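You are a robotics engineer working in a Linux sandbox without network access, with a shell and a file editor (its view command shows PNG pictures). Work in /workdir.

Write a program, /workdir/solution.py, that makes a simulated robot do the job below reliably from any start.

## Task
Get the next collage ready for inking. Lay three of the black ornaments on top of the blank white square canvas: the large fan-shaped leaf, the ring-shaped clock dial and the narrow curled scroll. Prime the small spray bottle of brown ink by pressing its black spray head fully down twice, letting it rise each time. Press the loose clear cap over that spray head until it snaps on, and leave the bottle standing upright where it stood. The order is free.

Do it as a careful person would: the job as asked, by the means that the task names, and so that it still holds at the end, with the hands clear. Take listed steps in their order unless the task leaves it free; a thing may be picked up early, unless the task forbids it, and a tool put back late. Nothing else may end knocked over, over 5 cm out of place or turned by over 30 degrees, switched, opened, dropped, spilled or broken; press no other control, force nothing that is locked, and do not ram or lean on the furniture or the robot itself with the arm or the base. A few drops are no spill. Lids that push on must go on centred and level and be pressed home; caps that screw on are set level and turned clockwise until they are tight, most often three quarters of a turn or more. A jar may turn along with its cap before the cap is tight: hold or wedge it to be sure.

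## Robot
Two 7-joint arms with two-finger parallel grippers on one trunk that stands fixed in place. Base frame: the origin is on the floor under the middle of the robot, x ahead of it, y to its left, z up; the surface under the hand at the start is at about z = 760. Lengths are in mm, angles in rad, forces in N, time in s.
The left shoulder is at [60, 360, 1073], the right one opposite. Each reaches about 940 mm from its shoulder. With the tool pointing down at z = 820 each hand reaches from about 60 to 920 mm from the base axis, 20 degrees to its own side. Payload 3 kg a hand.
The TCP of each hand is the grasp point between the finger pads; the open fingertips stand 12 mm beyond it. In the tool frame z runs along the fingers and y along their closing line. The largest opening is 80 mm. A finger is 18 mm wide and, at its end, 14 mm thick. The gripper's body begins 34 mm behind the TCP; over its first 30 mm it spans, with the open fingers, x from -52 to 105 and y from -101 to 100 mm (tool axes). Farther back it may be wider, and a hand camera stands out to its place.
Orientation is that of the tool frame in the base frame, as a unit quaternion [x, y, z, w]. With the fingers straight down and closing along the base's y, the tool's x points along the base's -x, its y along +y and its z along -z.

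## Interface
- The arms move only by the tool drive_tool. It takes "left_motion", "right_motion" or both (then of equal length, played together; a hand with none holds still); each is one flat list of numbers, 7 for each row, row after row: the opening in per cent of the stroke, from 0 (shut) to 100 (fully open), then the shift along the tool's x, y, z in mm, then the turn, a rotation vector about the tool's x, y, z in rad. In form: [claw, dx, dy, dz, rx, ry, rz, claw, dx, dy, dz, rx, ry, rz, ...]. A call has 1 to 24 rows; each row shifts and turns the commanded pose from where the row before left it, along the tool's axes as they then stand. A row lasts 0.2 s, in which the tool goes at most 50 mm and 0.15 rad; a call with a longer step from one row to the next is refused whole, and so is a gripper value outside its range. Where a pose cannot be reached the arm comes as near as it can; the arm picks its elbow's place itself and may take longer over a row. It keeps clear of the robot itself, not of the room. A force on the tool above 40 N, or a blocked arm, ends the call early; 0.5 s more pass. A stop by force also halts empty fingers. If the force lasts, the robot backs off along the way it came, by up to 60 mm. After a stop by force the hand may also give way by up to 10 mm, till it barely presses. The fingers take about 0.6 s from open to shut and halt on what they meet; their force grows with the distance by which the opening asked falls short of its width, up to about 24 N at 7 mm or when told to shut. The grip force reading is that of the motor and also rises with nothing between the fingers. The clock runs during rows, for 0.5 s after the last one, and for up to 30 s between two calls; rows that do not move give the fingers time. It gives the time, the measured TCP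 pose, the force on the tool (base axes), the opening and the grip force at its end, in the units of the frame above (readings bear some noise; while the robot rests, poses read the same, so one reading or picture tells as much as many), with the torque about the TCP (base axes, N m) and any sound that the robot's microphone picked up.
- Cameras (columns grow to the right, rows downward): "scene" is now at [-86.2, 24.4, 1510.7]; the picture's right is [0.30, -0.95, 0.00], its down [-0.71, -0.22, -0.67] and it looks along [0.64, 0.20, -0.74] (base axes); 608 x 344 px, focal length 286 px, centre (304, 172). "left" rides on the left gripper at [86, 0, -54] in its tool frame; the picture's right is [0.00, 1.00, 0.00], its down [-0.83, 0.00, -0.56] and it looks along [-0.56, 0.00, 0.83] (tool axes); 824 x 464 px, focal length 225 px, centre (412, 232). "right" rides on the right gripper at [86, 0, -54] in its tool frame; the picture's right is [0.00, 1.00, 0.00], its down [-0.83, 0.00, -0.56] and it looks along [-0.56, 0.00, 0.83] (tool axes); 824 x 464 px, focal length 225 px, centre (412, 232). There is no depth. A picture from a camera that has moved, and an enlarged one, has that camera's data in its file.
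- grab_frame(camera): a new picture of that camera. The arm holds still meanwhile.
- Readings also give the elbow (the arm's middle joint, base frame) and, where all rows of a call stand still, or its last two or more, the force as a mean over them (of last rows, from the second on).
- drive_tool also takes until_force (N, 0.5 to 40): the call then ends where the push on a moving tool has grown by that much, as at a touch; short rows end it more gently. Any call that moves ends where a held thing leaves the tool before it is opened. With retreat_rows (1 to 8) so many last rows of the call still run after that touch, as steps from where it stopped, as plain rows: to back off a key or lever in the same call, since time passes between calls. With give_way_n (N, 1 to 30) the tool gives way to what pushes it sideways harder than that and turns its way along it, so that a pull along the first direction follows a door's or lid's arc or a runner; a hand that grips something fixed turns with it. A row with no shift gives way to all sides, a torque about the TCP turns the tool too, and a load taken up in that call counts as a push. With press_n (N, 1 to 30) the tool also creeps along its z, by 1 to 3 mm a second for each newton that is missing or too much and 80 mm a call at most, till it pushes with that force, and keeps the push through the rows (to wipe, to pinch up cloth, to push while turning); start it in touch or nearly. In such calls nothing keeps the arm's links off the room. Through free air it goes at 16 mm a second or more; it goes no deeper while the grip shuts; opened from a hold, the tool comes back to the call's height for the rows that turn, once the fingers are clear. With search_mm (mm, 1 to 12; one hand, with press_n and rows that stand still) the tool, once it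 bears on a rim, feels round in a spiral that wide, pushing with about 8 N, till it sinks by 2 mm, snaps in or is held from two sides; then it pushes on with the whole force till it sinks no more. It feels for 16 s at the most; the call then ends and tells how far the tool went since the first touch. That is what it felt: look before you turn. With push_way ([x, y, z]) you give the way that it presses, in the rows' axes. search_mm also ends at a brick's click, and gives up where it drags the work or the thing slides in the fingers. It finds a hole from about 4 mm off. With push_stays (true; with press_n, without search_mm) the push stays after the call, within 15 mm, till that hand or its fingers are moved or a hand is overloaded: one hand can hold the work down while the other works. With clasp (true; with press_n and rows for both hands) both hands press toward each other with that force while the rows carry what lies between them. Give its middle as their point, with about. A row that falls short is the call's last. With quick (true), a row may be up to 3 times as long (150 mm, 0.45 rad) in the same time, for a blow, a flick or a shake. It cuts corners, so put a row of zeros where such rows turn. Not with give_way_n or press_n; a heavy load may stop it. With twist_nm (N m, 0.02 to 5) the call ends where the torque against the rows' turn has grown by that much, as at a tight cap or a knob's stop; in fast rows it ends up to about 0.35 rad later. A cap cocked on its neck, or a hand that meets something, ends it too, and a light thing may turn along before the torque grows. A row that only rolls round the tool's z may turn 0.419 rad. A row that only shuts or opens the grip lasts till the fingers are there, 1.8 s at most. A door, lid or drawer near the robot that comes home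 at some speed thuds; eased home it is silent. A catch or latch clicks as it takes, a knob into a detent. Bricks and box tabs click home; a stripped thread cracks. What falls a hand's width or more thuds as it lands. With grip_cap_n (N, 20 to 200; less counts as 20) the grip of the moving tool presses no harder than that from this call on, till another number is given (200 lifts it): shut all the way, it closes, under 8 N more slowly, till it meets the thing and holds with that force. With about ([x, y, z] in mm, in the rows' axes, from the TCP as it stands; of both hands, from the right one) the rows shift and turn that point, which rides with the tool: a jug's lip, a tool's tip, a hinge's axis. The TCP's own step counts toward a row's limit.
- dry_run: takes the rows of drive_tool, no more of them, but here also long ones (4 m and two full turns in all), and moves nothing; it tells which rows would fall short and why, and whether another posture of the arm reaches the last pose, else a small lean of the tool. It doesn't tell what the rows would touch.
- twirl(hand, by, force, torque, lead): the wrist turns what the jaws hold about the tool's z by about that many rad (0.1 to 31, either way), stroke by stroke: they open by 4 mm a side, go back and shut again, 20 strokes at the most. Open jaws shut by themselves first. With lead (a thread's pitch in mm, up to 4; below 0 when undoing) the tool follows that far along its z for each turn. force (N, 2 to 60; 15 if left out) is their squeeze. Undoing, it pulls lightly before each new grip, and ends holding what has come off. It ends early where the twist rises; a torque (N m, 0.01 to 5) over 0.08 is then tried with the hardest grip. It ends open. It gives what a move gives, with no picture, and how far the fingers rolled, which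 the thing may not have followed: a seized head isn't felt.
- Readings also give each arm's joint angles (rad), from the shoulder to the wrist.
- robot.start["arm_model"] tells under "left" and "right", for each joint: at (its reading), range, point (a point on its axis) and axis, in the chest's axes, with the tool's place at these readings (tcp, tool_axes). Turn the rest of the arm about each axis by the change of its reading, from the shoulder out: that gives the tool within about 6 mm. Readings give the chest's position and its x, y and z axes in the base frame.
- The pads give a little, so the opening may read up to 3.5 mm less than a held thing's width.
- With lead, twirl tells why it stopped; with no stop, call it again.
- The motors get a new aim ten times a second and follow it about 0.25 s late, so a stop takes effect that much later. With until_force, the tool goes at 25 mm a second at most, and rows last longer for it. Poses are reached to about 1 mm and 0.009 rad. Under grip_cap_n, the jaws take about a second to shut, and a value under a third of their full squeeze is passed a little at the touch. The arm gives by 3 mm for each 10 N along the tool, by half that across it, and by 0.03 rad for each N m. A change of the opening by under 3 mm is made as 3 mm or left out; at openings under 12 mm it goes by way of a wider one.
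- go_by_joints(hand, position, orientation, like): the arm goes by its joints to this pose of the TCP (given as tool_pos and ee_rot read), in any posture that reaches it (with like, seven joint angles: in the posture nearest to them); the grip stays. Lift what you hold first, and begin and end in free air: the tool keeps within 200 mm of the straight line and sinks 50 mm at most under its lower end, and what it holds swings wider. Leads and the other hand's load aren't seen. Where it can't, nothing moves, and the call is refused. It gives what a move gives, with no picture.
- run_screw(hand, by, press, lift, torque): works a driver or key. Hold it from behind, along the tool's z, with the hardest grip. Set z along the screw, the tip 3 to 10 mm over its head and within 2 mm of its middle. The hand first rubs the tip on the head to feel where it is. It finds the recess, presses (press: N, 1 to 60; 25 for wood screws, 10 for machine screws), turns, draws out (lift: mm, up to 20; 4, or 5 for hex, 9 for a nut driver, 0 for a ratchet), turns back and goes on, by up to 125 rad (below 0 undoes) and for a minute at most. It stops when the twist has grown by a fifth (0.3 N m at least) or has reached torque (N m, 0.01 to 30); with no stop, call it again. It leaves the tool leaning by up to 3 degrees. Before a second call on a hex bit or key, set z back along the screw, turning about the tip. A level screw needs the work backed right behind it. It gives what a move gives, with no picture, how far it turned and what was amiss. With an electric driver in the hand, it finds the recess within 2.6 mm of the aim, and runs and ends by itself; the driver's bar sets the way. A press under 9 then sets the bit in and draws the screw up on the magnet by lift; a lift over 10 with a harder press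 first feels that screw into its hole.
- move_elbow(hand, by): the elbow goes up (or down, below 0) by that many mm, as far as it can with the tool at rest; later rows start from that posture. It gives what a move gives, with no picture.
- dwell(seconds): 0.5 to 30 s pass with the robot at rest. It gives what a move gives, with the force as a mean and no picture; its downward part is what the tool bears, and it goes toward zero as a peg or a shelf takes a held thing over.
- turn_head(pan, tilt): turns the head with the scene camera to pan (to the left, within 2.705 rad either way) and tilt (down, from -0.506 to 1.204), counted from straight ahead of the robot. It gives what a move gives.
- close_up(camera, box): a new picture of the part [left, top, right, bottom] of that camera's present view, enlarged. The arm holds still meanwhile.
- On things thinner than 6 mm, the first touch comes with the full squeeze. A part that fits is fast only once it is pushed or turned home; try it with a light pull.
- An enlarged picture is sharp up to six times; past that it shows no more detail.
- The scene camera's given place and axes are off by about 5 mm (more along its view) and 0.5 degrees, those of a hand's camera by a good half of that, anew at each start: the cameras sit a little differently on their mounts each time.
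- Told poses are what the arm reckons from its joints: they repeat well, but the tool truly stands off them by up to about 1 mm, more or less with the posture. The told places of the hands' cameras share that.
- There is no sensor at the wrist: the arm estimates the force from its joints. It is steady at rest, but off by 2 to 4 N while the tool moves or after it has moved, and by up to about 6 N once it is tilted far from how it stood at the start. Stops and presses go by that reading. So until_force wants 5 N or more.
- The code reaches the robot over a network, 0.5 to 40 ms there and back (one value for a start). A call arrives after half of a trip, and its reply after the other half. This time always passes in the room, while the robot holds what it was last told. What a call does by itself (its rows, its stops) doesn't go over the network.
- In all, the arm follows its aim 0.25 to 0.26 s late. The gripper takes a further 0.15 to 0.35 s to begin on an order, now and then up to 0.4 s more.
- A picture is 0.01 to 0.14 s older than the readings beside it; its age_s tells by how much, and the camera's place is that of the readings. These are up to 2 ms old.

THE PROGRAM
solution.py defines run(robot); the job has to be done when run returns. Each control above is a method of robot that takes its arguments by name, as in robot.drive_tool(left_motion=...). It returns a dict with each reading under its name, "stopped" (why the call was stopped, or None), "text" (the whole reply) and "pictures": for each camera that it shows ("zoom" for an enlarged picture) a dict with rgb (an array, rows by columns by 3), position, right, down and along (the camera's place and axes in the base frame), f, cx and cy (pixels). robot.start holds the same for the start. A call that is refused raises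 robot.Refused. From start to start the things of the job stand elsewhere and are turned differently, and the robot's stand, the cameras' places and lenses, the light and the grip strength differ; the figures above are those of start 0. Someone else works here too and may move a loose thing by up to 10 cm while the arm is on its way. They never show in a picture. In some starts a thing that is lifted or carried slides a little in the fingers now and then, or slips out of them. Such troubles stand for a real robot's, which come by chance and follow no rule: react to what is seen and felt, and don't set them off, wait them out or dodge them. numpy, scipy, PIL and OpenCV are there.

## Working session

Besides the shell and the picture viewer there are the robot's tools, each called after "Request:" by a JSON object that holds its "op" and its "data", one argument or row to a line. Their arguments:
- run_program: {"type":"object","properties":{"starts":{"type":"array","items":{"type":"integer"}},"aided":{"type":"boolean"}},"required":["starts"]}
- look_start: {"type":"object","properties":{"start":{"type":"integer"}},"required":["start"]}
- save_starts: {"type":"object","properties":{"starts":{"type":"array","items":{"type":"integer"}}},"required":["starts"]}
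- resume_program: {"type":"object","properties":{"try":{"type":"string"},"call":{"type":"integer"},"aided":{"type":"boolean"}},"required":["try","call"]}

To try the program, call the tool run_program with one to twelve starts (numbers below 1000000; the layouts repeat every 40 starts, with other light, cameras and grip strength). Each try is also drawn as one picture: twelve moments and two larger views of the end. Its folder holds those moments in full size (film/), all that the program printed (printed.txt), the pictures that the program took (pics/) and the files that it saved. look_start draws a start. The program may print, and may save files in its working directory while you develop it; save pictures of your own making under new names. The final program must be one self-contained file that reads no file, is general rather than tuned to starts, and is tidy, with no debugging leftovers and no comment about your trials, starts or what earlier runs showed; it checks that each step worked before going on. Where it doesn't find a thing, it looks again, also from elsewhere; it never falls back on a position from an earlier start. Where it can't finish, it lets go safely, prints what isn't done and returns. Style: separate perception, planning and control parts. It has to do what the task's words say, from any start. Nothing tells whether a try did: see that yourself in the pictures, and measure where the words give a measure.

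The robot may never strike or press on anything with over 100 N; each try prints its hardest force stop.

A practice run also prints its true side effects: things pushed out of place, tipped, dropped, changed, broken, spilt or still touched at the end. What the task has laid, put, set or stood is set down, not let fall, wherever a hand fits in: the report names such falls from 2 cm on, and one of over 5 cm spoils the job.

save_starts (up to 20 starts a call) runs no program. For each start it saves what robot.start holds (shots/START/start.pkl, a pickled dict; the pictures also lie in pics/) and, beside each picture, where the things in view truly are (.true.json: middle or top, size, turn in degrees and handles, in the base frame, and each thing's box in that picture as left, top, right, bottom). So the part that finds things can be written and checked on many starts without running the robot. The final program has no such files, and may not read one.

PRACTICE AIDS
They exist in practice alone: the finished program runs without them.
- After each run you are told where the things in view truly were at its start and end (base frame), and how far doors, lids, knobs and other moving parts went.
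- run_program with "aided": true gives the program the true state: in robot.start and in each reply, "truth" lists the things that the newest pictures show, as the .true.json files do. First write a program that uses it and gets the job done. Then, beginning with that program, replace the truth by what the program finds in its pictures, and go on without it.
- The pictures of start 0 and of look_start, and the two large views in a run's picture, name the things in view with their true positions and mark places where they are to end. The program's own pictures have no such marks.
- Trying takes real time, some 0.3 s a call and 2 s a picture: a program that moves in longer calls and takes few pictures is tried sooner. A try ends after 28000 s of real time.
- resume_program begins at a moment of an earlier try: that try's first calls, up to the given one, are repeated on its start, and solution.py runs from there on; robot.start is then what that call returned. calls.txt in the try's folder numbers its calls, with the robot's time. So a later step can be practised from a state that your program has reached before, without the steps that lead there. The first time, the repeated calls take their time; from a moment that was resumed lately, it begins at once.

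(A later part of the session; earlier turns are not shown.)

```bash
cd /workdir; cat p/4_ctl.py
```

```text
# ======================================================================
# Control
# ======================================================================

class Trouble(Exception):
    """A step did not work out."""


class Missing(Trouble):
    """A thing is nowhere on the table."""


class Arm:
    """One arm with its gripper and camera."""

    def __init__(self, robot, side):
        self.robot, self.side, self.readings = robot, side, robot.start
        self.opening, self.sounds, self.taken = STROKE, [], None
        self.lens = View.from_picture(robot.start["pictures"][side])
        pose = self.pose
        self.eye, self.eye_axes = pose.axes.T @ (self.lens.position - pose.point), pose.axes.T @ self.lens.axes
        self.mount_error = np.zeros(6)

    def read(self, name):
        return np.array(self.readings[f"{self.side}_{name}"], float)

    @property
    def pose(self):
        return wound(self.side, Pose.from_axes(self.read("tool_pos"), Rotation.from_quat(self.read("ee_rot")).as_matrix()))

    @property
    def push(self):
        return self.read("ft_force")[2]

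    @property
    def width(self):
        return float(self.read("width"))

    @property
    def squeeze(self):
        return float(self.read("gripper_force"))

    @property
    def holds(self):
        return self.squeeze > 8.0 and self.width > 4.0

    def heard(self, sound):
        return any(sound in line for line in self.sounds)

    def drive(self, steps, **options):
        """Plays steps (shift and turn in the tool's axes). Returns why they were cut short, or None."""
        for first in range(0, len(steps), 24):
            rows = [float(v) for step in steps[first:first + 24] for v in (100 * self.opening / STROKE, *step)]
            self.readings = self.robot.drive_tool(**{f"{self.side}_motion": rows}, **options)
            self.sounds += [line for line in self.readings["text"].splitlines() if line.startswith("heard")]
            note(self)  #DEV
            if self.readings["stopped"]:
                return self.readings["stopped"]
        return None

    def steps_through(self, goals, pace):
        steps, here = [], self.pose
        for goal in goals:
            goal = wound(self.side, goal)
            angle = abs(goal.yaw - here.yaw) + np.linalg.norm(goal.lean - here.lean)
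            count = int(max(np.linalg.norm(goal.point - here.point) / pace, angle / 0.14)) + 1
            poses = [here.toward(goal, share) for share in np.linspace(0, 1, count + 1)]
            steps += [a.step_to(b) for a, b in zip(poses, poses[1:])]
            here = goal
        return steps

    def follow(self, goals, pace, rest=0, **options):
        """Moves in straight lines, pace mm to a row, and rests for some rows. Returns why it stopped, or None."""
        for _ in range(8):
            stopped = self.drive(self.steps_through(goals, pace) + [np.zeros(6)] * rest, **options)
            if not (stopped and "left the tool" in stopped and self.holds):
                break
            distances = [np.linalg.norm(goal.point - self.pose.point) for goal in goals]
            goals = goals[np.argmin(distances):] if goals else goals
        return stopped

    def go(self, *goals, pace=45.0, rest=0):
        stopped = self.follow(goals, pace, rest)
        if stopped:
            raise Trouble(f"the {self.side} arm was stopped: {stopped}")
        if goals and np.linalg.norm(self.pose.point - goals[-1].point) > 25.0:
            raise Trouble(f"the {self.side} arm does not get to its goal")

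    def can_come_to(self, pose):
        """Whether the arm could come in along its fingers to a pose, clear of the other arm."""
        poses = [self.pose, *plan_route(self.side, self.pose, backed_off(pose))[::3], backed_off(pose), pose]
        rows = [float(v) for a, b in zip(poses, poses[1:]) for v in (0.0, *a.step_to(b))]
        return "fall short" not in self.robot.dry_run(**{f"{self.side}_motion": rows})["text"]

    def travel(self, goal, height=CLEAR_Z):
        """Rises to the height, crosses the table and comes down to the goal."""
        start = self.pose
        start = start.at_z(max(start.point[2], height))
        self.go(start, *plan_route(self.side, start, goal.at_z(max(goal.point[2], height))), goal, rest=2)

    def settle(self, goal, within=0.5):
        for _ in range(4):
            if np.linalg.norm(self.pose.point - goal.point) < within:
                return
            self.go(goal, pace=15.0, rest=1)
        if np.linalg.norm(self.pose.point - goal.point) > 3.0:
            raise Trouble(f"the {self.side} arm does not get to its goal")

    def feel(self, goal, force=6.0, pace=2.0):
        """Moves gently toward the goal. Tells whether it touched something on the way."""
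        stopped = self.follow([goal], pace, until_force=force)
        if stopped and "force" not in stopped:
            raise Trouble(f"the {self.side} arm was stopped: {stopped}")
        return bool(stopped)

    def press(self, done, unloaded, limit, pace=1.3):
        """Presses straight down in small steps until done(), or until it pushes with the limit."""
        start = self.pose
        while not done() and self.push - unloaded < limit and start.point[2] - self.pose.point[2] < 15.0:
            if self.follow([self.pose.moved([*0.7 * (start.point - self.pose.point)[:2], -pace])], 5.0):
                return

    def ease_off(self, unloaded):
        for _ in range(4):
            if self.push - unloaded < 3.0:
                return
            self.go(self.pose.raised((self.push - unloaded) / 2.6), pace=4.0)

    def jaws(self, opening):
        self.opening = float(np.clip(opening, 0.0, STROKE))
        self.go(rest=2)

    def shut_on(self, width):
        """Shuts the fingers with all their force. Tells whether they hold a thing of about this width."""
        self.taken = self.pose
        self.jaws(0.0)
        return abs(self.width - width) < 4.5

    def pinch(self, width):
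        """Closes the fingers step by step on a thing of about this width. Tells whether they hold it."""
        self.taken = self.pose
        for opening in np.arange(width + 1.6, width - 19.0, -3.2):
            self.opening = min(opening, STROKE)
            stopped = self.drive([np.zeros(6)] * 2)
            log('  pinch', opening, self.width, self.squeeze, self.pose.point[2] - TIP, self.push)  #DEV
            if (stopped and "left the tool" not in stopped) or self.width < width - 9.0:
                return False
            if self.squeeze > 19.0:
                return True
        return False

    def withdraw(self):
        self.go(self.pose.raised(12.0), pace=6.0)
        self.go(within_reach(self.side, self.pose.at_z(max(self.pose.point[2], CLEAR_Z))))

    def recover(self):
        """Gets clear after a trouble. What the hand still holds is set down where it was taken."""
        for _ in range(4):
            with suppress(Trouble):
                self.withdraw()
                if self.holds:
                    self.travel(self.taken.raised(20.0))
                    self.feel(self.taken.raised(1.5), force=5.0)
                    self.jaws(self.width + 12.0)
                    self.withdraw()
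                return

    def hold_down(self, pose):
        """Comes in along the fingers and presses their shut tips on the table."""
        self.jaws(0.0)
        self.travel(backed_off(pose))
        self.go(pose.raised(12.0), pace=30.0, rest=1)
        unloaded = self.push
        self.feel(pose.raised(-6.0))
        self.press(lambda: False, unloaded, limit=10.0, pace=2.0)

    def leave(self):
        self.go(self.pose.raised(12.0), pace=6.0)
        self.go(backed_off(self.pose))
        self.park()

    def park(self):
        sign = np.sign(SHOULDERS[self.side][1])
        self.travel(Pose([200.0, sign * 680.0, 1100.0], sign))

    def with_eye_at(self, eye, yaw, pitch=0.0):
        pose = Pose.pitched(eye, yaw, pitch)
        return pose.moved(-pose.axes @ self.eye)

    def viewing_pose(self, point, height, back=0.0, aside=(0.0,)):
        """A pose from which the camera looks down on a point, and that it can step aside from."""
        def cost(pose):
            steps = at_height(np.outer(aside, heading(pose.yaw + np.pi / 2)), 0.0)
            return (shortfall(reach(self.side, pose, pose.point + steps).min(), 50.0, 8.0)
                    + 0.1 * abs(wound(self.side, pose).yaw - self.pose.yaw) + 5.0 * np.linalg.norm(pose.lean))

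        return min((self.with_eye_at(at_height(point[:2] - back * heading(yaw), height), yaw, pitch)
                    for yaw in YAWS for pitch in (0.0, -0.15, 0.15, -0.3, -0.5)), key=cost)

    def look(self, points):
        """An enlarged view of the part of the camera's picture that holds these points."""
        pose, size = self.pose, np.array(self.lens.rgb.shape[1::-1], float)
        camera = View(None, pose.point + pose.axes @ self.eye, pose.axes @ self.eye_axes, self.lens.focal, self.lens.centre)
        pixels = np.clip(camera.project(points), 0, size)
        half = size / 2 * max(np.max(np.ptp(pixels, axis=0) / size), 1 / 6)
        middle = np.clip((pixels.min(axis=0) + pixels.max(axis=0)) / 2, half, size - half)
        reply = self.robot.close_up(camera=self.side, box=[int(round(v)) for v in (*(middle - half), *(middle + half))])
        return keep(reply, View.from_picture(reply["pictures"]["zoom"]).corrected(self.mount_error))  #DEV
        return View.from_picture(reply["pictures"]["zoom"]).corrected(self.mount_error)

    def calibrate(self):
        """Finds how the camera sits on the hand by viewing the work surface from several sides."""
        sign = np.sign(SHOULDERS[self.side][1])
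        for x, y in ((620.0, 60.0), (680.0, 150.0), (560.0, -10.0)):
            spot, views = np.array([x, sign * y, TABLE_Z + 1.0]), []
            for yaw, height, back in ((0.9, 260, 0), (-0.5, 220, 120), (-1.9, 320, 20), (-3.2, 240, 40)):
                eye = at_height(spot[:2] - back * heading(sign * yaw), TABLE_Z + height)
                self.travel(self.with_eye_at(eye, sign * yaw))
                views.append(self.look(square(spot, 75.0)))
            error = fit_mount_error(views, spot)
            if error is not None:
                self.mount_error = error
                return


Target = namedtuple("Target", "name search inspect least")


def in_each(search):
    return lambda views: merge([candidate for view in views for candidate in search(view)])


class Scout:
    """Shares the table between the arms and finds things with their cameras."""

    def __init__(self, robot):
        self.arms = {side: Arm(robot, side) for side in SHOULDERS}
        self.at_work, self.overview = "right", []
        self.targets = {
            "canvas": Target("canvas", search_canvas, self.inspect_canvas, 0.45),
            "bottle": Target("bottle", in_each(search_bottle), self.inspect_bottle, 0.6),
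            "cap": Target("cap", in_each(search_cap), self.inspect_cap, 1.1),
            **{shape.name: Target(shape.name, in_each(partial(search_ornament, shape)),
                                  partial(self.inspect_ornament, shape), 0.75 * shape.least) for shape in SHAPES}}

    @property
    def arm(self):
        return self.arms[self.at_work]

    @property
    def other_arm(self):
        return next(arm for side, arm in self.arms.items() if side != self.at_work)

    def use(self, side):
        if side != self.at_work:
            self.arm.park()
            self.at_work = side
        return self.arms[side]

    def arm_for(self, *points):
        """The arm that reaches all these points with the most ease, or the one that holds something."""
        def cost(side):
            room = min(reach(side, Pose(point, middle_yaw(side, point))) for point in points)
            return max(60.0 - room, 0.0) + 10.0 * (side != self.at_work)

        return self.arm if self.arm.holds else self.use(min(SHOULDERS, key=cost))

    def survey(self):
        """Calibrates both cameras and takes wide views of the table."""
        for side, y in (("left", 240.0), ("right", -220.0)):
            arm = self.use(side)
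            arm.calibrate()
            for x in (640.0, 450.0, 260.0):
                arm.travel(arm.with_eye_at([x, y, TABLE_Z + 420.0], 0.0))
                corners = [[x + ahead, y + left] for ahead in (-75, 150) for left in (-270, 270)]
                self.overview.append(arm.look(at_height(corners, TABLE_Z)))

    def look_around(self, place, half=150.0):
        """A view from right above that takes in the surroundings of a place."""
        place = at_height(place, TABLE_Z)
        arm = self.arm_for(at_height(place, TABLE_Z + 200.0))
        arm.travel(arm.viewing_pose(place, TABLE_Z + 340.0, back=half - 75.0))
        return arm.look(square(place, half))

    def likely_places(self, target, last, around):
        def best_in(views, count):
            found = target.search(views)[:count]
            log('search', target.name, [(round(s, 2), p[:2].round()) for s, p in found])  #DEV
            return [place for score, place in found if score > target.least]

        if last is not None:
            yield last
            yield from best_in([self.look_around(last)], 3)
        yield from best_in(self.overview, 3)
        stations = [np.array([x, y]) for x in (300.0, 450.0, 600.0, 750.0) for y in np.arange(-450.0, 451.0, 180.0)]
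        start = next(place[:2] for place in (last, around, np.array([500.0, 0.0])) if place is not None)
        for station in sorted(stations, key=lambda station: np.linalg.norm(station - start)):
            yield from best_in([self.look_around(station)], 2)

    def find(self, name, last=None, around=None):
        """Looks for a thing where it last was, then near there, then all over the table."""
        target, tried = self.targets[name], []
        for place in self.likely_places(target, last, around):
            if sum(np.linalg.norm(place[:2] - other[:2]) < 15.0 for other in tried) < 2:
                tried.append(place)
                found = target.inspect(place)
                if found is not None:
                    return found
        raise Missing(f"the {name} was not found")

    def find_sheet(self, ornament):
        """The sheet that an ornament is caught in. Most of it lies on the side away from the covered spot."""
        middle = ornament.centre - 3.5 * (ornament.covered - ornament.centre)
        return locate_sheet(self.look_around(middle, 190.0), middle, ornament.covered)

    def inspect_canvas(self, place):
        arm = self.arm_for(at_height(place, TABLE_Z + 200.0))
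        arm.travel(arm.viewing_pose(place, TABLE_Z + 300.0, back=80.0))
        canvas = locate_canvas(arm.look(square(at_height(place, Canvas.TOP), 125.0)), place)
        log('canvas', canvas and (canvas.centre, np.degrees(canvas.angle), canvas.match), true('blank canvas'))  #DEV
        return canvas if canvas is not None and canvas.match > 0.55 else None

    def inspect_disc(self, place, radius):
        """The centre of a dark disc, seen from exactly above it."""
        arm = self.arm_for(place)
        for _ in range(3):
            arm.travel(arm.viewing_pose(place, max(place[2] + 190.0, CLEAR_Z + 55.0)))
            centre, size, match = locate_disc(arm.look(square(place, 26.0)), place, radius, 12.0)
            log('disc', centre, size, match, true('brown ink mister' if radius > 12 else 'brown ink mister clear overcap'))  #DEV
            if match < 0.35:
                return None
            if np.linalg.norm(centre - place) < 2.5:
                return centre if match > 0.55 and abs(size - radius) < 1.0 else None
            place = centre
        return None

    def inspect_cap(self, place):
        return self.inspect_disc(place, CAP_RADIUS)

    def inspect_bottle(self, place):
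        centre = self.inspect_disc(place, COLLAR_RADIUS)
        if centre is None:
            return None
        arm = self.arm
        arm.travel(arm.pose.moved(at_height(-80.0 * heading(arm.pose.yaw), 0.0)))
        return centre if self.still_there("bottle", centre, 4.0) else None

    def still_there(self, name, place, within):
        """Whether the camera, from where it is now, shows the bottle or the cap at this place."""
        corners = np.vstack([square(at_height(place, z), 30.0) for z in (TABLE_Z, place[2] + 20.0)])
        target = self.targets[name]
        found = target.search([self.arm.look(corners)])
        log('still', name, [(round(s, 2), (p - place)[:2].round(1)) for s, p in found[:3]])  #DEV
        return any(score > 0.45 * target.least and np.linalg.norm((spot - place)[:2]) < within for score, spot in found)

    def inspect_ornament(self, shape, place):
        arm = self.arm_for(place)
        pose = arm.viewing_pose(place, CLEAR_Z + 60.0, back=15.0, aside=(-80.0, 0.0, 80.0))
        arm.travel(pose)
        views = [arm.look(square(place, 58.0))]
        guess = locate_ornament(shape, views, place, 58.0)
        log('glance', shape.name, guess and (guess.centre, guess.match))  #DEV
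        if guess is None or guess.match < 0.7 * shape.least:
            return None
        for aside in (-80.0, 80.0):
            arm.travel(pose.moved(at_height(aside * heading(pose.yaw + np.pi / 2), 0.0)))
            views.append(arm.look(square(guess.centre, 50.0)))
        ornament = locate_ornament(shape, views, guess.centre, 50.0)
        log('ornament', shape.name, ornament and (ornament.centre, np.degrees(ornament.tip), ornament.match), true(shape.name))  #DEV
        return ornament if ornament is not None and ornament.match > shape.least else None
```

```bash
cd /workdir; cat p/5_job.py p/9_dev.py
```

```text
class HeldCap:
    """The cap in a hand, and the moves that bring it onto the bottle.

    It fits too tightly to go on level, so its low edge is hooked over the spigot first.
    """

    TILT, OVERHANG = 0.11, 0.5

    def __init__(self, arm, place):
        self.arm, self.taken = arm, arm.taken
        self.mouth = self.taken.axes.T @ (at_height(place, TABLE_Z) - self.taken.point) * [1, 0, 1]
        self.spigot = None

    def pose_at(self, depth, tilt=0.0):
        """The pose that has the mouth this far under the spigot's top, with its low edge overhanging it."""
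        axes = turn(at_height(tilt * heading(self.taken.yaw + np.pi / 2), 0.0)) @ self.taken.axes
        middle = self.spigot[:2] + self.OVERHANG * tilt / self.TILT * heading(self.taken.yaw)
        return Pose.from_axes(at_height(middle, SPIGOT_Z - depth) - axes @ self.mouth, axes)

    @property
    def middle(self):
        return self.arm.pose.point + self.arm.pose.axes @ self.mouth

    @property
    def depth(self):
        return SPIGOT_Z - self.middle[2]

    def sight(self):
        """Measures where the spigot is, and where the mouth of the level cap is in the hand."""
        arm = self.arm
        view = arm.look(square(at_height(self.spigot, SPIGOT_Z - 5.0), 20.0))
        seat, match = locate_seat(view, self.spigot)
        log('seat', (seat - self.spigot)[:2], match)  #DEV
        if match > 0.25:
            self.spigot = seat
        middle, match = locate_mouth(view, self.middle)
        log('mouth', self.mouth, arm.pose.axes.T @ (middle - arm.pose.point), match)  #DEV
        if match > 0.4:
            self.mouth = arm.pose.axes.T @ (middle - arm.pose.point)

    def pass_over_head(self):
        arm = self.arm
        for _ in range(3):
            arm.settle(self.pose_at(-24.0), within=0.7)
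            if not arm.feel(self.pose_at(-10.0)):
                return
            log('head touch', self.depth, arm.push)  #DEV
            arm.go(arm.pose.raised(2.0), rest=1)
            self.sight()
        raise Trouble("the cap does not pass over the spray head")

    def find_spigot(self):
        """Finds the spigot's top by touch."""
        if not self.arm.feel(self.pose_at(8.0), force=5.0, pace=1.5):
            raise Trouble("the cap does not meet the bottle")
        log('level touch', self.depth, self.arm.push)  #DEV
        self.mouth[2] -= self.depth

    def hook(self, tilt):
        """Sets the tilted cap on the spigot and presses lightly. Tells whether it has begun to slide on."""
        arm = self.arm
        for _ in range(3):
            arm.settle(self.pose_at(-4.5, tilt), within=0.35)
            unloaded = arm.push
            arm.feel(self.pose_at(2.0, tilt), force=5.0, pace=1.0)
            miss = arm.pose.axes.T @ (arm.pose.point - self.pose_at(self.depth, tilt).point)
            log('hook', tilt, self.depth, miss, arm.push - unloaded)  #DEV
            if self.depth > 0.5 or (abs(miss[0]) < 0.6 and abs(miss[1]) < 0.3):
                break
        arm.press(lambda: self.depth > 1.1, unloaded, limit=16.0, pace=1.0)
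        log('hooked', self.depth, arm.push - unloaded)  #DEV
        if self.depth > 0.7:
            for share in (0.7, 0.35, 0.0):
                arm.go(self.pose_at(self.depth + 1.0, share * tilt), pace=0.7)
                log('  level', self.depth, arm.push - unloaded)  #DEV
        if self.depth > 2.0:
            arm.press(lambda: arm.heard("snap"), unloaded, limit=30.0)
        entered = self.depth > 2.0
        log('pressed', self.depth, arm.push - unloaded, arm.heard("snap"))  #DEV
        arm.ease_off(unloaded)
        return entered

    def slide_on(self):
        self.pass_over_head()
        self.find_spigot()
        for count in range(8):
            self.arm.go(self.pose_at(-3.0), pace=2.0, rest=1)
            self.sight()
            if self.hook(self.TILT * (-1) ** count):
                return
        raise Trouble("the cap does not go onto the bottle")


class BottleJob:
    """Primes the bottle and caps it."""

    def __init__(self, scout):
        self.scout = scout
        self.bottle = self.cap = None
        self.strokes, self.cap_is_on = 0, False

    def find_bottle(self):
        self.bottle = self.scout.find("bottle", self.bottle)

    def reach_over(self, top):
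        """Brings the shut fingers just above something on the bottle's axis. Returns the pose that touches it."""
        self.find_bottle()
        arm = self.scout.arm
        contact = Pose(at_height(self.bottle, top + TIP), arm.pose.yaw)
        arm.jaws(0.0)
        arm.travel(contact.at_z(CLEAR_Z))
        if not self.scout.still_there("bottle", self.bottle, 4.0):
            raise Trouble("the bottle was moved")
        arm.settle(contact.raised(3.0))
        return contact

    def prime(self):
        contact = self.reach_over(HEAD_Z)
        while self.strokes < 2:
            self.stroke(contact)
        self.scout.arm.withdraw()

    def stroke(self, contact):
        """Presses the spray head down until it gives no further, and lets it rise."""
        arm = self.scout.arm
        unloaded, trace = arm.push, []

        def bottomed():
            trace.append((contact.point[2] - arm.pose.point[2], arm.push - unloaded))
            return (len(trace) > 2 and trace[-1][0] > HEAD_TRAVEL - 1.2
                    and trace[-1][0] - trace[-3][0] < 0.3 and trace[-1][1] - trace[-3][1] > 3.5)

        arm.press(bottomed, unloaded, limit=32.0)
        travel, force = trace[-1]
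        log('stroke', trace)  #DEV
        arm.ease_off(unloaded)
        arm.go(contact.raised(7.0), pace=4.0, rest=3)
        if force < 5.0 or not HEAD_TRAVEL - 2.0 < travel < HEAD_TRAVEL + 3.0:
            raise Trouble("the spray head did not go down as it should")
        self.strokes += 1
        arm.settle(contact.raised(3.0))

    def put_cap_on(self):
        if self.strokes < 2:
            raise Missing("the bottle is not primed")
        if not self.cap_is_on:
            self.find_bottle()
            self.cap = self.scout.find("cap", self.cap, around=self.bottle)
            self.fit(self.pick_cap())
        if not any(arm.heard("snap") for arm in self.scout.arms.values()):
            self.press_cap_home()
        if not self.scout.still_there("bottle", self.bottle, 10.0):
            self.find_bottle()

    def pick_cap(self):
        arm = self.scout.arm_for(self.cap, self.bottle)
        grasp = plan_cap_pick(arm.side, self.cap, self.bottle)
        arm.jaws(2 * CAP_RADIUS + 26.0)
        arm.travel(grasp.raised(70.0))
        if not self.scout.still_there("cap", self.cap, 4.0):
            raise Trouble("the cap was moved")
        arm.settle(grasp.raised(24.0), within=1.0)
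        if arm.feel(grasp, pace=5.0):
            raise Trouble("something is in the way at the cap")
        arm.settle(grasp)
        if not arm.shut_on(2 * CAP_RADIUS):
            arm.jaws(2 * CAP_RADIUS + 26.0)
            raise Trouble("the cap is not in the fingers")
        return HeldCap(arm, self.cap)

    def fit(self, cap):
        arm = cap.arm
        for _ in range(3):
            cap.spigot = self.bottle
            arm.travel(cap.pose_at(-50.0), TABLE_Z + 160.0)
            if self.scout.still_there("bottle", self.bottle, 4.0):
                break
            self.find_bottle()
        cap.slide_on()
        self.cap_is_on = True
        arm.jaws(2 * CAP_RADIUS + 24.0)
        arm.withdraw()

    def press_cap_home(self):
        """Presses on the top of a cap that sits on the bottle but has not snapped."""
        contact = self.reach_over(SPIGOT_Z + CAP_HEIGHT)
        arm = self.scout.arm
        unloaded = arm.push
        arm.feel(contact.raised(-10.0))
        arm.press(lambda: arm.heard("snap"), unloaded, limit=35.0)
        arm.ease_off(unloaded)
        arm.withdraw()
        if not arm.heard("snap"):
            raise Trouble("the cap does not snap on")


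class CollageJob:
    """Lays the ornaments on the canvas."""

    def __init__(self, scout, bottle_job):
        self.scout, self.bottle_job = scout, bottle_job
        self.canvas, self.ornaments, self.last_seen = None, {}, {}
        self.failed_picks = {shape: [] for shape in SHAPES}
        self.fallen, self.checked = set(), set()

    @property
    def bottle(self):
        return self.bottle_job.bottle

    def find_canvas(self):
        """Finds the canvas and tells whether it has moved. What lay on it is looked for anew."""
        old = self.canvas
        self.canvas = self.scout.find("canvas", None if old is None else old.centre)
        if old is None or self.canvas.margin(old.rim).min() > -5.0:
            return False
        for shape in [shape for shape, ornament in self.ornaments.items() if old.margin(ornament.centre) > 0]:
            self.last_seen[shape] += self.canvas.centre - old.centre
            self.checked.discard(shape)
            self.find(shape)
        return True

    def find(self, shape):
        self.ornaments.pop(shape, None)
        ornament = self.ornaments[shape] = self.scout.find(shape.name, self.last_seen.get(shape))
        self.last_seen[shape] = ornament.centre.copy()
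        return ornament

    def others(self, shape):
        return [ornament for other, ornament in self.ornaments.items() if other is not shape]

    def is_laid(self, shape):
        return lies_well(self.find(shape), self.canvas, self.others(shape)) and shape not in self.fallen

    def lay(self, shape):
        if self.canvas is None:
            self.find_canvas()
        if not self.is_laid(shape):
            self.move(self.ornaments[shape])
            self.find_canvas()
            if not self.is_laid(shape):
                raise Trouble(f"the {shape.name} does not lie flat on the canvas")
        self.checked.add(shape)

    def move(self, ornament):
        shape = ornament.shape
        self.checked.clear()
        pick = plan_pick(ornament, self.canvas, self.others(shape), self.bottle,
                         self.failed_picks[shape], self.scout.at_work)
        log('pick', shape.name, pick.side, pick.pose.point, pick.pose.yaw, pick.pitch, pick.width, reach(pick.side, pick.pose))  #DEV
        sheet = None if ornament.covered is None else self.scout.find_sheet(ornament)
        arm = self.scout.use(pick.side)
        self.grip(arm, ornament, pick)
        del self.ornaments[shape]
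        try:
            if sheet is not None:
                self.slide_off(arm, ornament, sheet)
            arm.go(within_reach(arm.side, arm.pose.at_z(arm.taken.point[2] + 25.0)), pace=6.0)
            log('lifted', arm.width, arm.squeeze)  #DEV
            if not arm.holds:
                raise Trouble(f"the {shape.name} is not in the fingers")
            self.set_down(arm, shape, pick)
        except Trouble:
            if not arm.holds:
                self.fallen.add(shape)
                self.failed_picks[shape].append(pick)
                self.last_seen[shape] = at_height(arm.pose.point, TABLE_Z + 3.0)
            raise
        self.fallen.discard(shape)

    def grip(self, arm, ornament, pick):
        """Sets the fingertips on the surface beside the ornament and closes them on its edge."""
        shape, depth = ornament.shape, tip_depth(pick.pitch)
        arm.jaws(pick.opening)
        arm.travel(pick.pose.raised(85.0))
        again = Evidence(shape, [arm.look(square(ornament.centre, 50.0))], ornament.centre, 50.0).refine(ornament)
        log('again', again.centre - ornament.centre, again.match, ornament.match)  #DEV
        if again.match < 0.55 * ornament.match or np.linalg.norm(again.centre - ornament.centre) > 3.5:
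            raise Trouble(f"the {shape.name} was moved")
        on_canvas = self.canvas.margin(ornament.centre) > 0.0
        ground = Canvas.TOP if on_canvas else TABLE_Z + 1.0
        arm.settle(pick.pose.raised(12.0), within=1.0)
        arm.feel(pick.pose.at_z(ground + depth + (0.6 if on_canvas else -5.0)))
        log('touch', (arm.pose.point - pick.pose.point)[:2], arm.pose.point[2] - depth, arm.push)  #DEV
        beside = arm.pose.point[2] < max(ground + depth + 3.3, pick.pose.point[2] + 2.0)
        if not (beside and arm.pinch(pick.width)):
            self.failed_picks[shape].append(pick)
            arm.jaws(pick.opening)
            raise Trouble(f"the fingers do not close on the {shape.name}")

    def slide_off(self, arm, ornament, sheet):
        """Slides a ring that is caught in a sheet off its edge, while the other hand holds the sheet down."""
        helper, taken = self.scout.other_arm, arm.taken
        holds = plan_holds(helper.side, sheet, ornament, self.others(ornament.shape), self.bottle)
        hold = next((hold for hold in holds[:90:3] if helper.can_come_to(hold.pose)), None)
        log('hold', len(holds), hold and (hold.pose.point, hold.pose.lean, hold.slide))  #DEV
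        if hold is None:
            return
        try:
            helper.hold_down(hold.pose)
            arm.go(taken.raised(8.0), pace=4.0)
            for share in (1.0, 1.4, 1.8):
                arm.go(within_reach(arm.side, taken.moved(at_height(share * hold.slide, 8.0))), pace=4.0, rest=1)
                ring = locate_held_ring(ornament.shape, arm.look(square(arm.pose.point, 55.0)), arm.pose)
                log('slid', share, arm.pose.point - ring.centre, ring.tip, ring.match, ring.covered)  #DEV
                if ring.covered is None:
                    break
            arm.go(arm.pose.raised(17.0), pace=6.0)
        finally:
            helper.leave()

    def carry(self, arm, shape, pick):
        """Brings the held ornament over a free place on the canvas. Returns the pose that lays it there."""
        settled = False
        for _ in range(4):
            pose = plan_place(pick, self.canvas, self.others(shape), self.bottle)[1]
            height = plan_carry_height(arm.side, arm.pose, pose, self.bottle)
            log('place', pose.point, pose.yaw, reach(arm.side, pose), bottle_gap(self.bottle, pose), height)  #DEV
            arm.travel(pose.raised(35.0), height)
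            if settled or canvas_shows(arm.look(square(self.canvas.centre, 125.0)), self.canvas) > 0.25:
                return pose
            log('canvas doubted')  #DEV
            settled = not self.find_canvas()
        raise Trouble("the canvas does not stay in one place")

    def set_down(self, arm, shape, pick):
        """Lets go with the fingertips just short of the canvas, so that they do not press on it."""
        pose = self.carry(arm, shape, pick)
        arm.settle(pose.raised(14.0), within=0.7)
        arm.feel(pose.raised(2.8), force=5.0)
        log('down', arm.pose.point - pose.point, arm.push, arm.width)  #DEV
        arm.jaws(arm.width + 8.0)
        self.last_seen[shape] = at_height(pose.point[:2] + turn2(pose.yaw) @ pick.rim.mean(axis=0), Canvas.TOP + 2.0)
        arm.withdraw()


def attempt(scout, step, *arguments):
    """Repeats a step until it works. Returns the last trouble, or None."""
    for _ in range(5):
        try:
            step(*arguments)
            return None
        except Trouble as error:
            trouble = error
            log('TROUBLE', step.__name__, error)  #DEV
        scout.arm.recover()
        if isinstance(trouble, Missing):
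            break
    return trouble


def run(robot):
    scout = Scout(robot)
    bottle = BottleJob(scout)
    collage = CollageJob(scout, bottle)
    troubles = {"looking over the table": attempt(scout, scout.survey),
                "priming the bottle": attempt(scout, bottle.prime),
                "capping the bottle": attempt(scout, bottle.put_cap_on)}
    for shape in SHAPES[1:]:
        attempt(scout, collage.find, shape)
    for shape in 3 * SHAPES:
        step = f"laying the {shape.name}"
        if shape not in collage.checked and not isinstance(troubles.get(step), Missing):
            troubles[step] = attempt(scout, collage.lay, shape)
    troubles["clearing the hands"] = attempt(scout, scout.arm.park)
    for step, trouble in troubles.items():
        if trouble:
            print(f"Not done: {step} ({trouble})")
    finish()  #DEV


import pickle, time
np.set_printoptions(precision=2, suppress=True, legacy='1.25')
LOG = open('log.txt', 'w'); STATE = {'t': 0.0, 'truth': {}, 'views': []}
JOB = ('acanthus leaf ornament', 'blank canvas', 'clock dial ornament', 'scroll ornament', 'brown ink mister', 'brown ink mister clear overcap')
def fmt(x):
    if isinstance(x, (float, np.floating)): return f'{x:.2f}'
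    if isinstance(x, np.ndarray) and x.ndim == 0: return f'{float(x):.2f}'
    if isinstance(x, (tuple, list, np.ndarray)): return '(' + ' '.join(fmt(v) for v in x).replace('.00', '') + ')'
    return str(x)
def log(*a): print(f"{STATE['t']:.0f}", *map(fmt, a), file=LOG, flush=True)
def absorb(r):
    for t in r.get('truth') or []:
        old = STATE['truth'].get(t['name'])
        if old and 'centre' in t and np.linalg.norm(np.subtract(t['centre'], old['centre'])) > 4 and t['name'] in JOB:
            log('   [truth]', t['name'], old['centre'], '->', t['centre'], t.get('tilt'))
        STATE['truth'][t['name']] = t
def note(arm):
    r = arm.readings; STATE['t'] = r['time_s']; STATE['pose'] = (arm.side, arm.pose.point, arm.pose.axes)
    extra = [l[:150] for l in r['text'].split('\n') if 'reach' in l or l.startswith('heard')]
    if extra or (r['stopped'] and 'as much as was asked' not in r['stopped']): log('   !!', arm.side, r[arm.side + '_tool_pos'], r['stopped'], extra)
    import re
    m = re.search(r'limit at (\d+) N', r['stopped'] or '')
    if m and int(m.group(1)) > 300: raise SystemError('blow-up')
def keep(reply, view):
    absorb(reply); STATE['views'].append(dict(position=view.position, axes=view.axes, focal=view.focal, centre=view.centre, t=STATE['t'], pose=STATE.get('pose')))
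    pickle.dump(STATE['views'], open('views.pkl', 'wb'))
    return view
def true(name):
    for n, t in STATE['truth'].items():
        if n == name or (name in n and 'ornament' in n): return ('true', t['centre'], t.get('yaw'), t.get('tilt'))
    return ''
def finish(): log('end')
```

Request:
{"op": "run_program", "data": {
  "starts": [10,11,13,14,15,17,18,19],
  "aided": true
}}

```text
start 10: the program ran to its end; ended at 384 s after 256 calls; force stops 0; side effects: none; picture: runs/033_start10/film.png
truly, at the start (base frame, mm): acanthus leaf ornament middle [682.0, 72.0, 764.0], turned -90.0 degrees; blank canvas middle [369.0, 258.0, 768.0], turned -109.0 degrees; clock dial ornament middle [612.0, 87.0, 763.0], turned -110.0 degrees; scroll ornament middle [700.0, -8.0, 763.0], turned -90.0 degrees; brown ink mister spray head middle [420.0, -120.0, 859.0], slid to -0.0 (shut 0.0, open 5.0); brown ink mister pump collar middle [420.0, -120.0, 806.0], turned -90.0 degrees; paper violet middle [616.0, 278.0, 789.0], turned -90.0 degrees; teal ink mister spray head middle [580.0, -430.0, 859.0], slid to -0.0 (shut 0.0, open 5.0); teal ink mister clear overcap middle [580.0, -430.0, 856.0], turned -90.0 degrees; stout mushroom cut-out middle [709.0, 219.0, 761.0], turned -90.0 degrees; paper violet middle [639.0, 326.0, 789.0], turned -90.0 degrees; tall mushroom cut-out middle [734.0, 224.0, 761.0], turned -90.0 degrees; paper violet middle [558.0, 292.0, 789.0], turned -90.0 degrees; teal ink mister pump collar middle [580.0, -430.0, 806.0], turned -90.0 degrees; paper violet middle [593.0, 321.0, 789.0], turned -90.0 degrees; cloud cut-out middle [688.0, 282.0, 760.0], turned -90.0 degrees
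truly, at the end (base frame, mm): acanthus leaf ornament middle [388.0, 214.0, 779.0], turned -90.0 degrees; blank canvas middle [369.0, 258.0, 768.0], turned -109.0 degrees; clock dial ornament middle [416.0, 279.0, 778.0], turned -103.0 degrees; scroll ornament middle [368.0, 311.0, 779.0], turned -78.0 degrees; brown ink mister pump collar middle [418.0, -122.0, 806.0], turned -90.0 degrees
truly, parts that move: brown ink mister spray head slides from 0 (shut) to 5 (open) mm: -0 at the start, -0 to 5 on the way, -0 at the end; teal ink mister spray head slides from 0 (shut) to 5 (open) mm: -0 at the start, -0 to -0 on the way, -0 at the end; water mister spray head slides from 0 (shut) to 5 (open) mm: -0 at the start, -0 to -0 on the way, -0 at the end

start 11: the program ran to its end; ended at 668 s after 333 calls; force stops 0; side effects: none; picture: runs/033_start11/film.png
truly, at the start (base frame, mm): acanthus leaf ornament middle [682.0, 22.0, 764.0], turned -90.0 degrees; blank canvas middle [295.0, 219.0, 768.0], turned -96.0 degrees; clock dial ornament middle [780.0, 51.0, 775.0], turned -67.0 degrees; scroll ornament middle [700.0, -58.0, 763.0], turned -90.0 degrees; brown ink mister spray head middle [420.0, -170.0, 859.0], slid to -0.0 (shut 0.0, open 5.0); brown ink mister pump collar middle [420.0, -170.0, 806.0], turned -90.0 degrees; paper violet middle [558.0, 242.0, 789.0], turned -90.0 degrees; paper violet middle [616.0, 228.0, 789.0], turned -90.0 degrees; paper violet middle [593.0, 271.0, 789.0], turned -90.0 degrees; paper violet middle [556.0, 298.0, 789.0], turned -90.0 degrees; trinket dish middle [593.0, 271.0, 782.0], turned -90.0 degrees; pressed sisal pad middle [593.0, 271.0, 774.0], turned -90.0 degrees; paper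 violet middle [639.0, 276.0, 789.0], turned -90.0 degrees; paper violet middle [604.0, 316.0, 789.0], turned -90.0 degrees; teal ink mister spray head middle [580.0, -480.0, 859.0], slid to -0.0 (shut 0.0, open 5.0); teal ink mister clear overcap middle [580.0, -480.0, 856.0], turned -90.0 degrees
truly, at the end (base frame, mm): acanthus leaf ornament middle [326.0, 176.0, 779.0], turned -60.0 degrees; blank canvas middle [295.0, 219.0, 768.0], turned -96.0 degrees; clock dial ornament middle [779.0, 51.0, 775.0], turned -68.0 degrees; scroll ornament middle [349.0, 242.0, 779.0], turned -165.0 degrees; brown ink mister pump collar middle [418.0, -172.0, 806.0], turned -89.0 degrees
truly, parts that move: brown ink mister spray head slides from 0 (shut) to 5 (open) mm: -0 at the start, -0 to 5 on the way, -0 at the end; teal ink mister spray head slides from 0 (shut) to 5 (open) mm: -0 at the start, -0 to -0 on the way, -0 at the end; water mister spray head slides from 0 (shut) to 5 (open) mm: -0 at the start, -0 to -0 on the way, -0 at the end; heat tool switch slides from 0 (shut) to 8 (open) mm: 0 at the start, 0 to 0 on the way, 0 at the end
Not done: laying the dial (the dial was not found)

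start 13: the program ran to its end; ended at 704 s after 480 calls; force stops 0; side effects: none; picture: runs/033_start13/film.png
truly, at the start (base frame, mm): acanthus leaf ornament middle [682.0, 122.0, 764.0], turned -90.0 degrees; blank canvas middle [315.0, 333.0, 768.0], turned -130.0 degrees; clock dial ornament middle [592.0, 175.0, 763.0], turned -8.0 degrees; scroll ornament middle [700.0, 42.0, 763.0], turned -90.0 degrees; brown ink mister spray head middle [420.0, -70.0, 859.0], slid to -0.0 (shut 0.0, open 5.0); brown ink mister pump collar middle [420.0, -70.0, 806.0], turned -90.0 degrees; keyhole ornament middle [650.0, -150.0, 763.0], turned -90.0 degrees; filigree diamond ornament middle [650.0, -210.0, 762.0], turned -90.0 degrees; paper violet middle [558.0, 342.0, 789.0], turned -90.0 degrees; teal ink mister spray head middle [580.0, -380.0, 859.0], slid to -0.0 (shut 0.0, open 5.0); teal ink mister clear overcap middle [580.0, -380.0, 856.0], turned -90.0 degrees; paper violet middle [615.0, 328.0, 789.0], turned -90.0 degrees; paper violet middle [593.0, 372.0, 789.0], turned -90.0 degrees; brown ink mister middle [420.0, -70.0, 797.0], turned -90.0 degrees; paper violet middle [556.0, 398.0, 789.0], turned -90.0 degrees; teal ink mister pump collar middle [580.0, -380.0, 806.0], turned -90.0 degrees
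truly, at the end (base frame, mm): acanthus leaf ornament middle [320.0, 280.0, 779.0], turned 170.0 degrees; blank canvas middle [314.0, 334.0, 768.0], turned -129.0 degrees; clock dial ornament middle [367.0, 339.0, 778.0], turned -135.0 degrees; scroll ornament middle [329.0, 387.0, 779.0], turned -99.0 degrees; brown ink mister spray head middle [419.0, -70.0, 859.0], slid to -0.0 (shut 0.0, open 5.0); brown ink mister pump collar middle [419.0, -70.0, 806.0], turned -89.0 degrees
truly, parts that move: brown ink mister spray head slides from 0 (shut) to 5 (open) mm: -0 at the start, -0 to 5 on the way, -0 at the end; teal ink mister spray head slides from 0 (shut) to 5 (open) mm: -0 at the start, -0 to -0 on the way, -0 at the end; water mister spray head slides from 0 (shut) to 5 (open) mm: -0 at the start, -0 to -0 on the way, -0 at the end

start 14: the program ran to its end; ended at 456 s after 326 calls; force stops 0; side effects: none; picture: runs/033_start14/film.png
truly, at the start (base frame, mm): acanthus leaf ornament middle [682.0, 122.0, 764.0], turned -90.0 degrees; blank canvas middle [383.0, 309.0, 768.0], turned -122.0 degrees; clock dial ornament middle [748.0, 163.0, 763.0], turned -78.0 degrees; scroll ornament middle [700.0, 42.0, 763.0], turned -90.0 degrees; brown ink mister spray head middle [420.0, -70.0, 859.0], slid to -0.0 (shut 0.0, open 5.0); brown ink mister pump collar middle [420.0, -70.0, 806.0], turned -90.0 degrees; teal ink mister spray head middle [580.0, -380.0, 859.0], slid to -0.0 (shut 0.0, open 5.0); teal ink mister clear overcap middle [580.0, -380.0, 856.0], turned -90.0 degrees; brown ink mister clear overcap middle [390.0, -170.0, 775.0], turned -90.0 degrees; teal ink mister pump collar middle [580.0, -380.0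, 806.0], turned -90.0 degrees; paper violet middle [558.0, 342.0, 789.0], turned -90.0 degrees; brown ink mister middle [420.0, -70.0, 797.0], turned -90.0 degrees; paper violet middle [616.0, 328.0, 789.0], turned -90.0 degrees; paper violet middle [593.0, 371.0, 789.0], turned -90.0 degrees; paper violet middle [556.0, 398.0, 789.0], turned -90.0 degrees; trinket dish middle [593.0, 371.0, 782.0], turned -90.0 degrees
truly, at the end (base frame, mm): acanthus leaf ornament middle [396.0, 259.0, 779.0], turned -180.0 degrees; blank canvas middle [383.0, 309.0, 768.0], turned -122.0 degrees; clock dial ornament middle [433.0, 321.0, 778.0], turned -79.0 degrees; scroll ornament middle [385.0, 369.0, 779.0], turned -97.0 degrees; brown ink mister spray head middle [418.0, -71.0, 859.0], slid to -0.0 (shut 0.0, open 5.0); brown ink mister pump collar middle [418.0, -71.0, 806.0], turned -90.0 degrees
truly, parts that move: brown ink mister spray head slides from 0 (shut) to 5 (open) mm: -0 at the start, -0 to 5 on the way, -0 at the end; teal ink mister spray head slides from 0 (shut) to 5 (open) mm: -0 at the start, -0 to -0 on the way, -0 at the end; water mister spray head slides from 0 (shut) to 5 (open) mm: -0 at the start, -0 to -0 on the way, -0 at the end

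start 15: the program ran to its end; ended at 388 s after 256 calls; force stops 0; side effects: none; picture: runs/033_start15/film.png
truly, at the start (base frame, mm): acanthus leaf ornament middle [732.0, 172.0, 764.0], turned -90.0 degrees; blank canvas middle [344.0, 343.0, 768.0], turned 54.0 degrees; clock dial ornament middle [664.0, 153.0, 763.0], turned 39.0 degrees; scroll ornament middle [750.0, 92.0, 763.0], turned -90.0 degrees; brown ink mister spray head middle [470.0, -20.0, 859.0], slid to -0.0 (shut 0.0, open 5.0); brown ink mister pump collar middle [470.0, -20.0, 806.0], turned -90.0 degrees; teal ink mister spray head middle [630.0, -330.0, 859.0], slid to -0.0 (shut 0.0, open 5.0); teal ink mister clear overcap middle [630.0, -330.0, 856.0], turned -90.0 degrees; teal ink mister pump collar middle [630.0, -330.0, 806.0], turned -90.0 degrees; filigree diamond ornament middle [700.0, -160.0, 762.0], turned -90.0 degrees; keyhole ornament middle [700.0, -100.0, 763.0], turned -90.0 degrees; paper violet middle [608.0, 392.0, 789.0], turned -90.0 degrees; teal ink mister middle [630.0, -330.0, 797.0], turned -90.0 degrees; paper violet middle [665.0, 378.0, 789.0], turned -90.0 degrees; paper violet middle [643.0, 422.0, 789.0], turned -90.0 degrees; paper violet middle [606.0, 448.0, 789.0], turned -90.0 degrees
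truly, at the end (base frame, mm): acanthus leaf ornament middle [360.0, 293.0, 779.0], turned 160.0 degrees; blank canvas middle [344.0, 343.0, 768.0], turned 54.0 degrees; clock dial ornament middle [394.0, 351.0, 778.0], turned 44.0 degrees; scroll ornament middle [357.0, 398.0, 779.0], turned -94.0 degrees; brown ink mister spray head middle [468.0, -22.0, 859.0], slid to -0.0 (shut 0.0, open 5.0); brown ink mister pump collar middle [468.0, -22.0, 806.0], turned -90.0 degrees
truly, parts that move: brown ink mister spray head slides from 0 (shut) to 5 (open) mm: -0 at the start, -0 to 5 on the way, -0 at the end; teal ink mister spray head slides from 0 (shut) to 5 (open) mm: -0 at the start, -0 to -0 on the way, -0 at the end; water mister spray head slides from 0 (shut) to 5 (open) mm: -0 at the start, -0 to -0 on the way, -0 at the end

start 17: the program ran to its end; ended at 381 s after 256 calls; force stops 0; side effects: none; picture: runs/033_start17/film.png
truly, at the start (base frame, mm): acanthus leaf ornament middle [732.0, 122.0, 764.0], turned -90.0 degrees; blank canvas middle [353.0, 102.0, 768.0], turned 34.0 degrees; clock dial ornament middle [612.0, 0.0, 763.0], turned 92.0 degrees; scroll ornament middle [750.0, 42.0, 763.0], turned -90.0 degrees; brown ink mister spray head middle [470.0, -70.0, 859.0], slid to -0.0 (shut 0.0, open 5.0); brown ink mister pump collar middle [470.0, -70.0, 806.0], turned -90.0 degrees; paper violet middle [608.0, 342.0, 789.0], turned -90.0 degrees; brown ink mister clear overcap middle [440.0, -170.0, 775.0], turned -90.0 degrees; teal ink mister spray head middle [630.0, -380.0, 859.0], slid to -0.0 (shut 0.0, open 5.0); teal ink mister clear overcap middle [630.0, -380.0, 856.0], turned -90.0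 degrees; brown ink mister middle [470.0, -70.0, 797.0], turned -90.0 degrees; teal ink mister pump collar middle [630.0, -380.0, 806.0], turned -90.0 degrees; paper violet middle [666.0, 328.0, 789.0], turned -90.0 degrees; paper violet middle [606.0, 398.0, 789.0], turned -90.0 degrees; paper violet middle [643.0, 371.0, 789.0], turned -90.0 degrees; trinket dish middle [643.0, 371.0, 782.0], turned -90.0 degrees
truly, at the end (base frame, mm): acanthus leaf ornament middle [301.0, 115.0, 779.0], turned 160.0 degrees; blank canvas middle [353.0, 102.0, 768.0], turned 34.0 degrees; clock dial ornament middle [403.0, 92.0, 778.0], turned 92.0 degrees; scroll ornament middle [379.0, 157.0, 779.0], turned -121.0 degrees; brown ink mister spray head middle [468.0, -73.0, 859.0], slid to -0.0 (shut 0.0, open 5.0); brown ink mister pump collar middle [468.0, -73.0, 806.0], turned -89.0 degrees
truly, parts that move: brown ink mister spray head slides from 0 (shut) to 5 (open) mm: -0 at the start, -0 to 5 on the way, -0 at the end; teal ink mister spray head slides from 0 (shut) to 5 (open) mm: -0 at the start, -0 to -0 on the way, -0 at the end

start 18: the program ran to its end; ended at 391 s after 263 calls; force stops 0; side effects: none; picture: runs/033_start18/film.png
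truly, at the start (base frame, mm): acanthus leaf ornament middle [682.0, 122.0, 764.0], turned -90.0 degrees; blank canvas middle [298.0, 172.0, 768.0], turned 52.0 degrees; clock dial ornament middle [572.0, 51.0, 763.0], turned -157.0 degrees; scroll ornament middle [700.0, 42.0, 763.0], turned -90.0 degrees; brown ink mister spray head middle [420.0, -70.0, 859.0], slid to -0.0 (shut 0.0, open 5.0); brown ink mister pump collar middle [420.0, -70.0, 806.0], turned -90.0 degrees; paper violet middle [558.0, 342.0, 789.0], turned -90.0 degrees; paper violet middle [616.0, 328.0, 789.0], turned -90.0 degrees; paper violet middle [593.0, 371.0, 789.0], turned -90.0 degrees; teal ink mister spray head middle [580.0, -380.0, 859.0], slid to -0.0 (shut 0.0, open 5.0); teal ink mister clear overcap middle [580.0, -380.0, 856.0], turned -90.0 degrees; paper violet middle [556.0, 398.0, 789.0], turned -90.0 degrees; trinket dish middle [593.0, 371.0, 782.0], turned -90.0 degrees; pressed sisal pad middle [593.0, 371.0, 774.0], turned -90.0 degrees; paper violet middle [639.0, 376.0, 789.0], turned -90.0 degrees; teal ink mister pump collar middle [580.0, -380.0, 806.0], turned -90.0 degrees
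truly, at the end (base frame, mm): acanthus leaf ornament middle [301.0, 121.0, 779.0], turned -100.0 degrees; blank canvas middle [298.0, 172.0, 768.0], turned 52.0 degrees; clock dial ornament middle [348.0, 178.0, 778.0], turned -153.0 degrees; scroll ornament middle [309.0, 221.0, 779.0], turned -87.0 degrees; brown ink mister spray head middle [418.0, -70.0, 859.0], slid to -0.0 (shut 0.0, open 5.0); brown ink mister pump collar middle [418.0, -70.0, 806.0], turned -90.0 degrees
truly, parts that move: brown ink mister spray head slides from 0 (shut) to 5 (open) mm: -0 at the start, -0 to 5 on the way, -0 at the end; teal ink mister spray head slides from 0 (shut) to 5 (open) mm: -0 at the start, -0 to -0 on the way, -0 at the end; water mister spray head slides from 0 (shut) to 5 (open) mm: -0 at the start, -0 to -0 on the way, -0 at the end

start 19: the program ran to its end; ended at 389 s after 272 calls; force stops 0; side effects: none; picture: runs/033_start19/film.png
truly, at the start (base frame, mm): acanthus leaf ornament middle [732.0, 172.0, 764.0], turned -90.0 degrees; blank canvas middle [411.0, 159.0, 768.0], turned 6.0 degrees; clock dial ornament middle [590.0, 143.0, 763.0], turned -124.0 degrees; scroll ornament middle [750.0, 92.0, 763.0], turned -90.0 degrees; brown ink mister spray head middle [470.0, -20.0, 859.0], slid to -0.0 (shut 0.0, open 5.0); brown ink mister pump collar middle [470.0, -20.0, 806.0], turned -90.0 degrees; teal ink mister spray head middle [630.0, -330.0, 859.0], slid to -0.0 (shut 0.0, open 5.0); teal ink mister clear overcap middle [630.0, -330.0, 856.0], turned -90.0 degrees; teal ink mister pump collar middle [630.0, -330.0, 806.0], turned -90.0 degrees; brown ink mister middle [470.0, -20.0, 797.0], turned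 -90.0 degrees; brown ink mister clear overcap middle [440.0, -120.0, 775.0], turned -90.0 degrees; filigree diamond ornament middle [700.0, -160.0, 762.0], turned -90.0 degrees; keyhole ornament middle [700.0, -100.0, 763.0], turned -90.0 degrees; paper violet middle [608.0, 392.0, 789.0], turned -90.0 degrees; teal ink mister middle [630.0, -330.0, 797.0], turned -90.0 degrees; paper violet middle [666.0, 378.0, 789.0], turned -90.0 degrees
truly, at the end (base frame, mm): acanthus leaf ornament middle [440.0, 200.0, 779.0], turned -50.0 degrees; blank canvas middle [411.0, 159.0, 768.0], turned 6.0 degrees; clock dial ornament middle [450.0, 126.0, 778.0], turned -129.0 degrees; scroll ornament middle [359.0, 191.0, 779.0], turned -118.0 degrees; brown ink mister spray head middle [468.0, -21.0, 859.0], slid to -0.0 (shut 0.0, open 5.0); brown ink mister pump collar middle [468.0, -21.0, 806.0], turned -90.0 degrees
truly, parts that move: brown ink mister spray head slides from 0 (shut) to 5 (open) mm: -0 at the start, -0 to 5 on the way, -0 at the end; teal ink mister spray head slides from 0 (shut) to 5 (open) mm: -0 at the start, -0 to -0 on the way, -0 at the end; water mister spray head slides from 0 (shut) to 5 (open) mm: -0 at the start, -0 to -0 on the way, -0 at the end
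```

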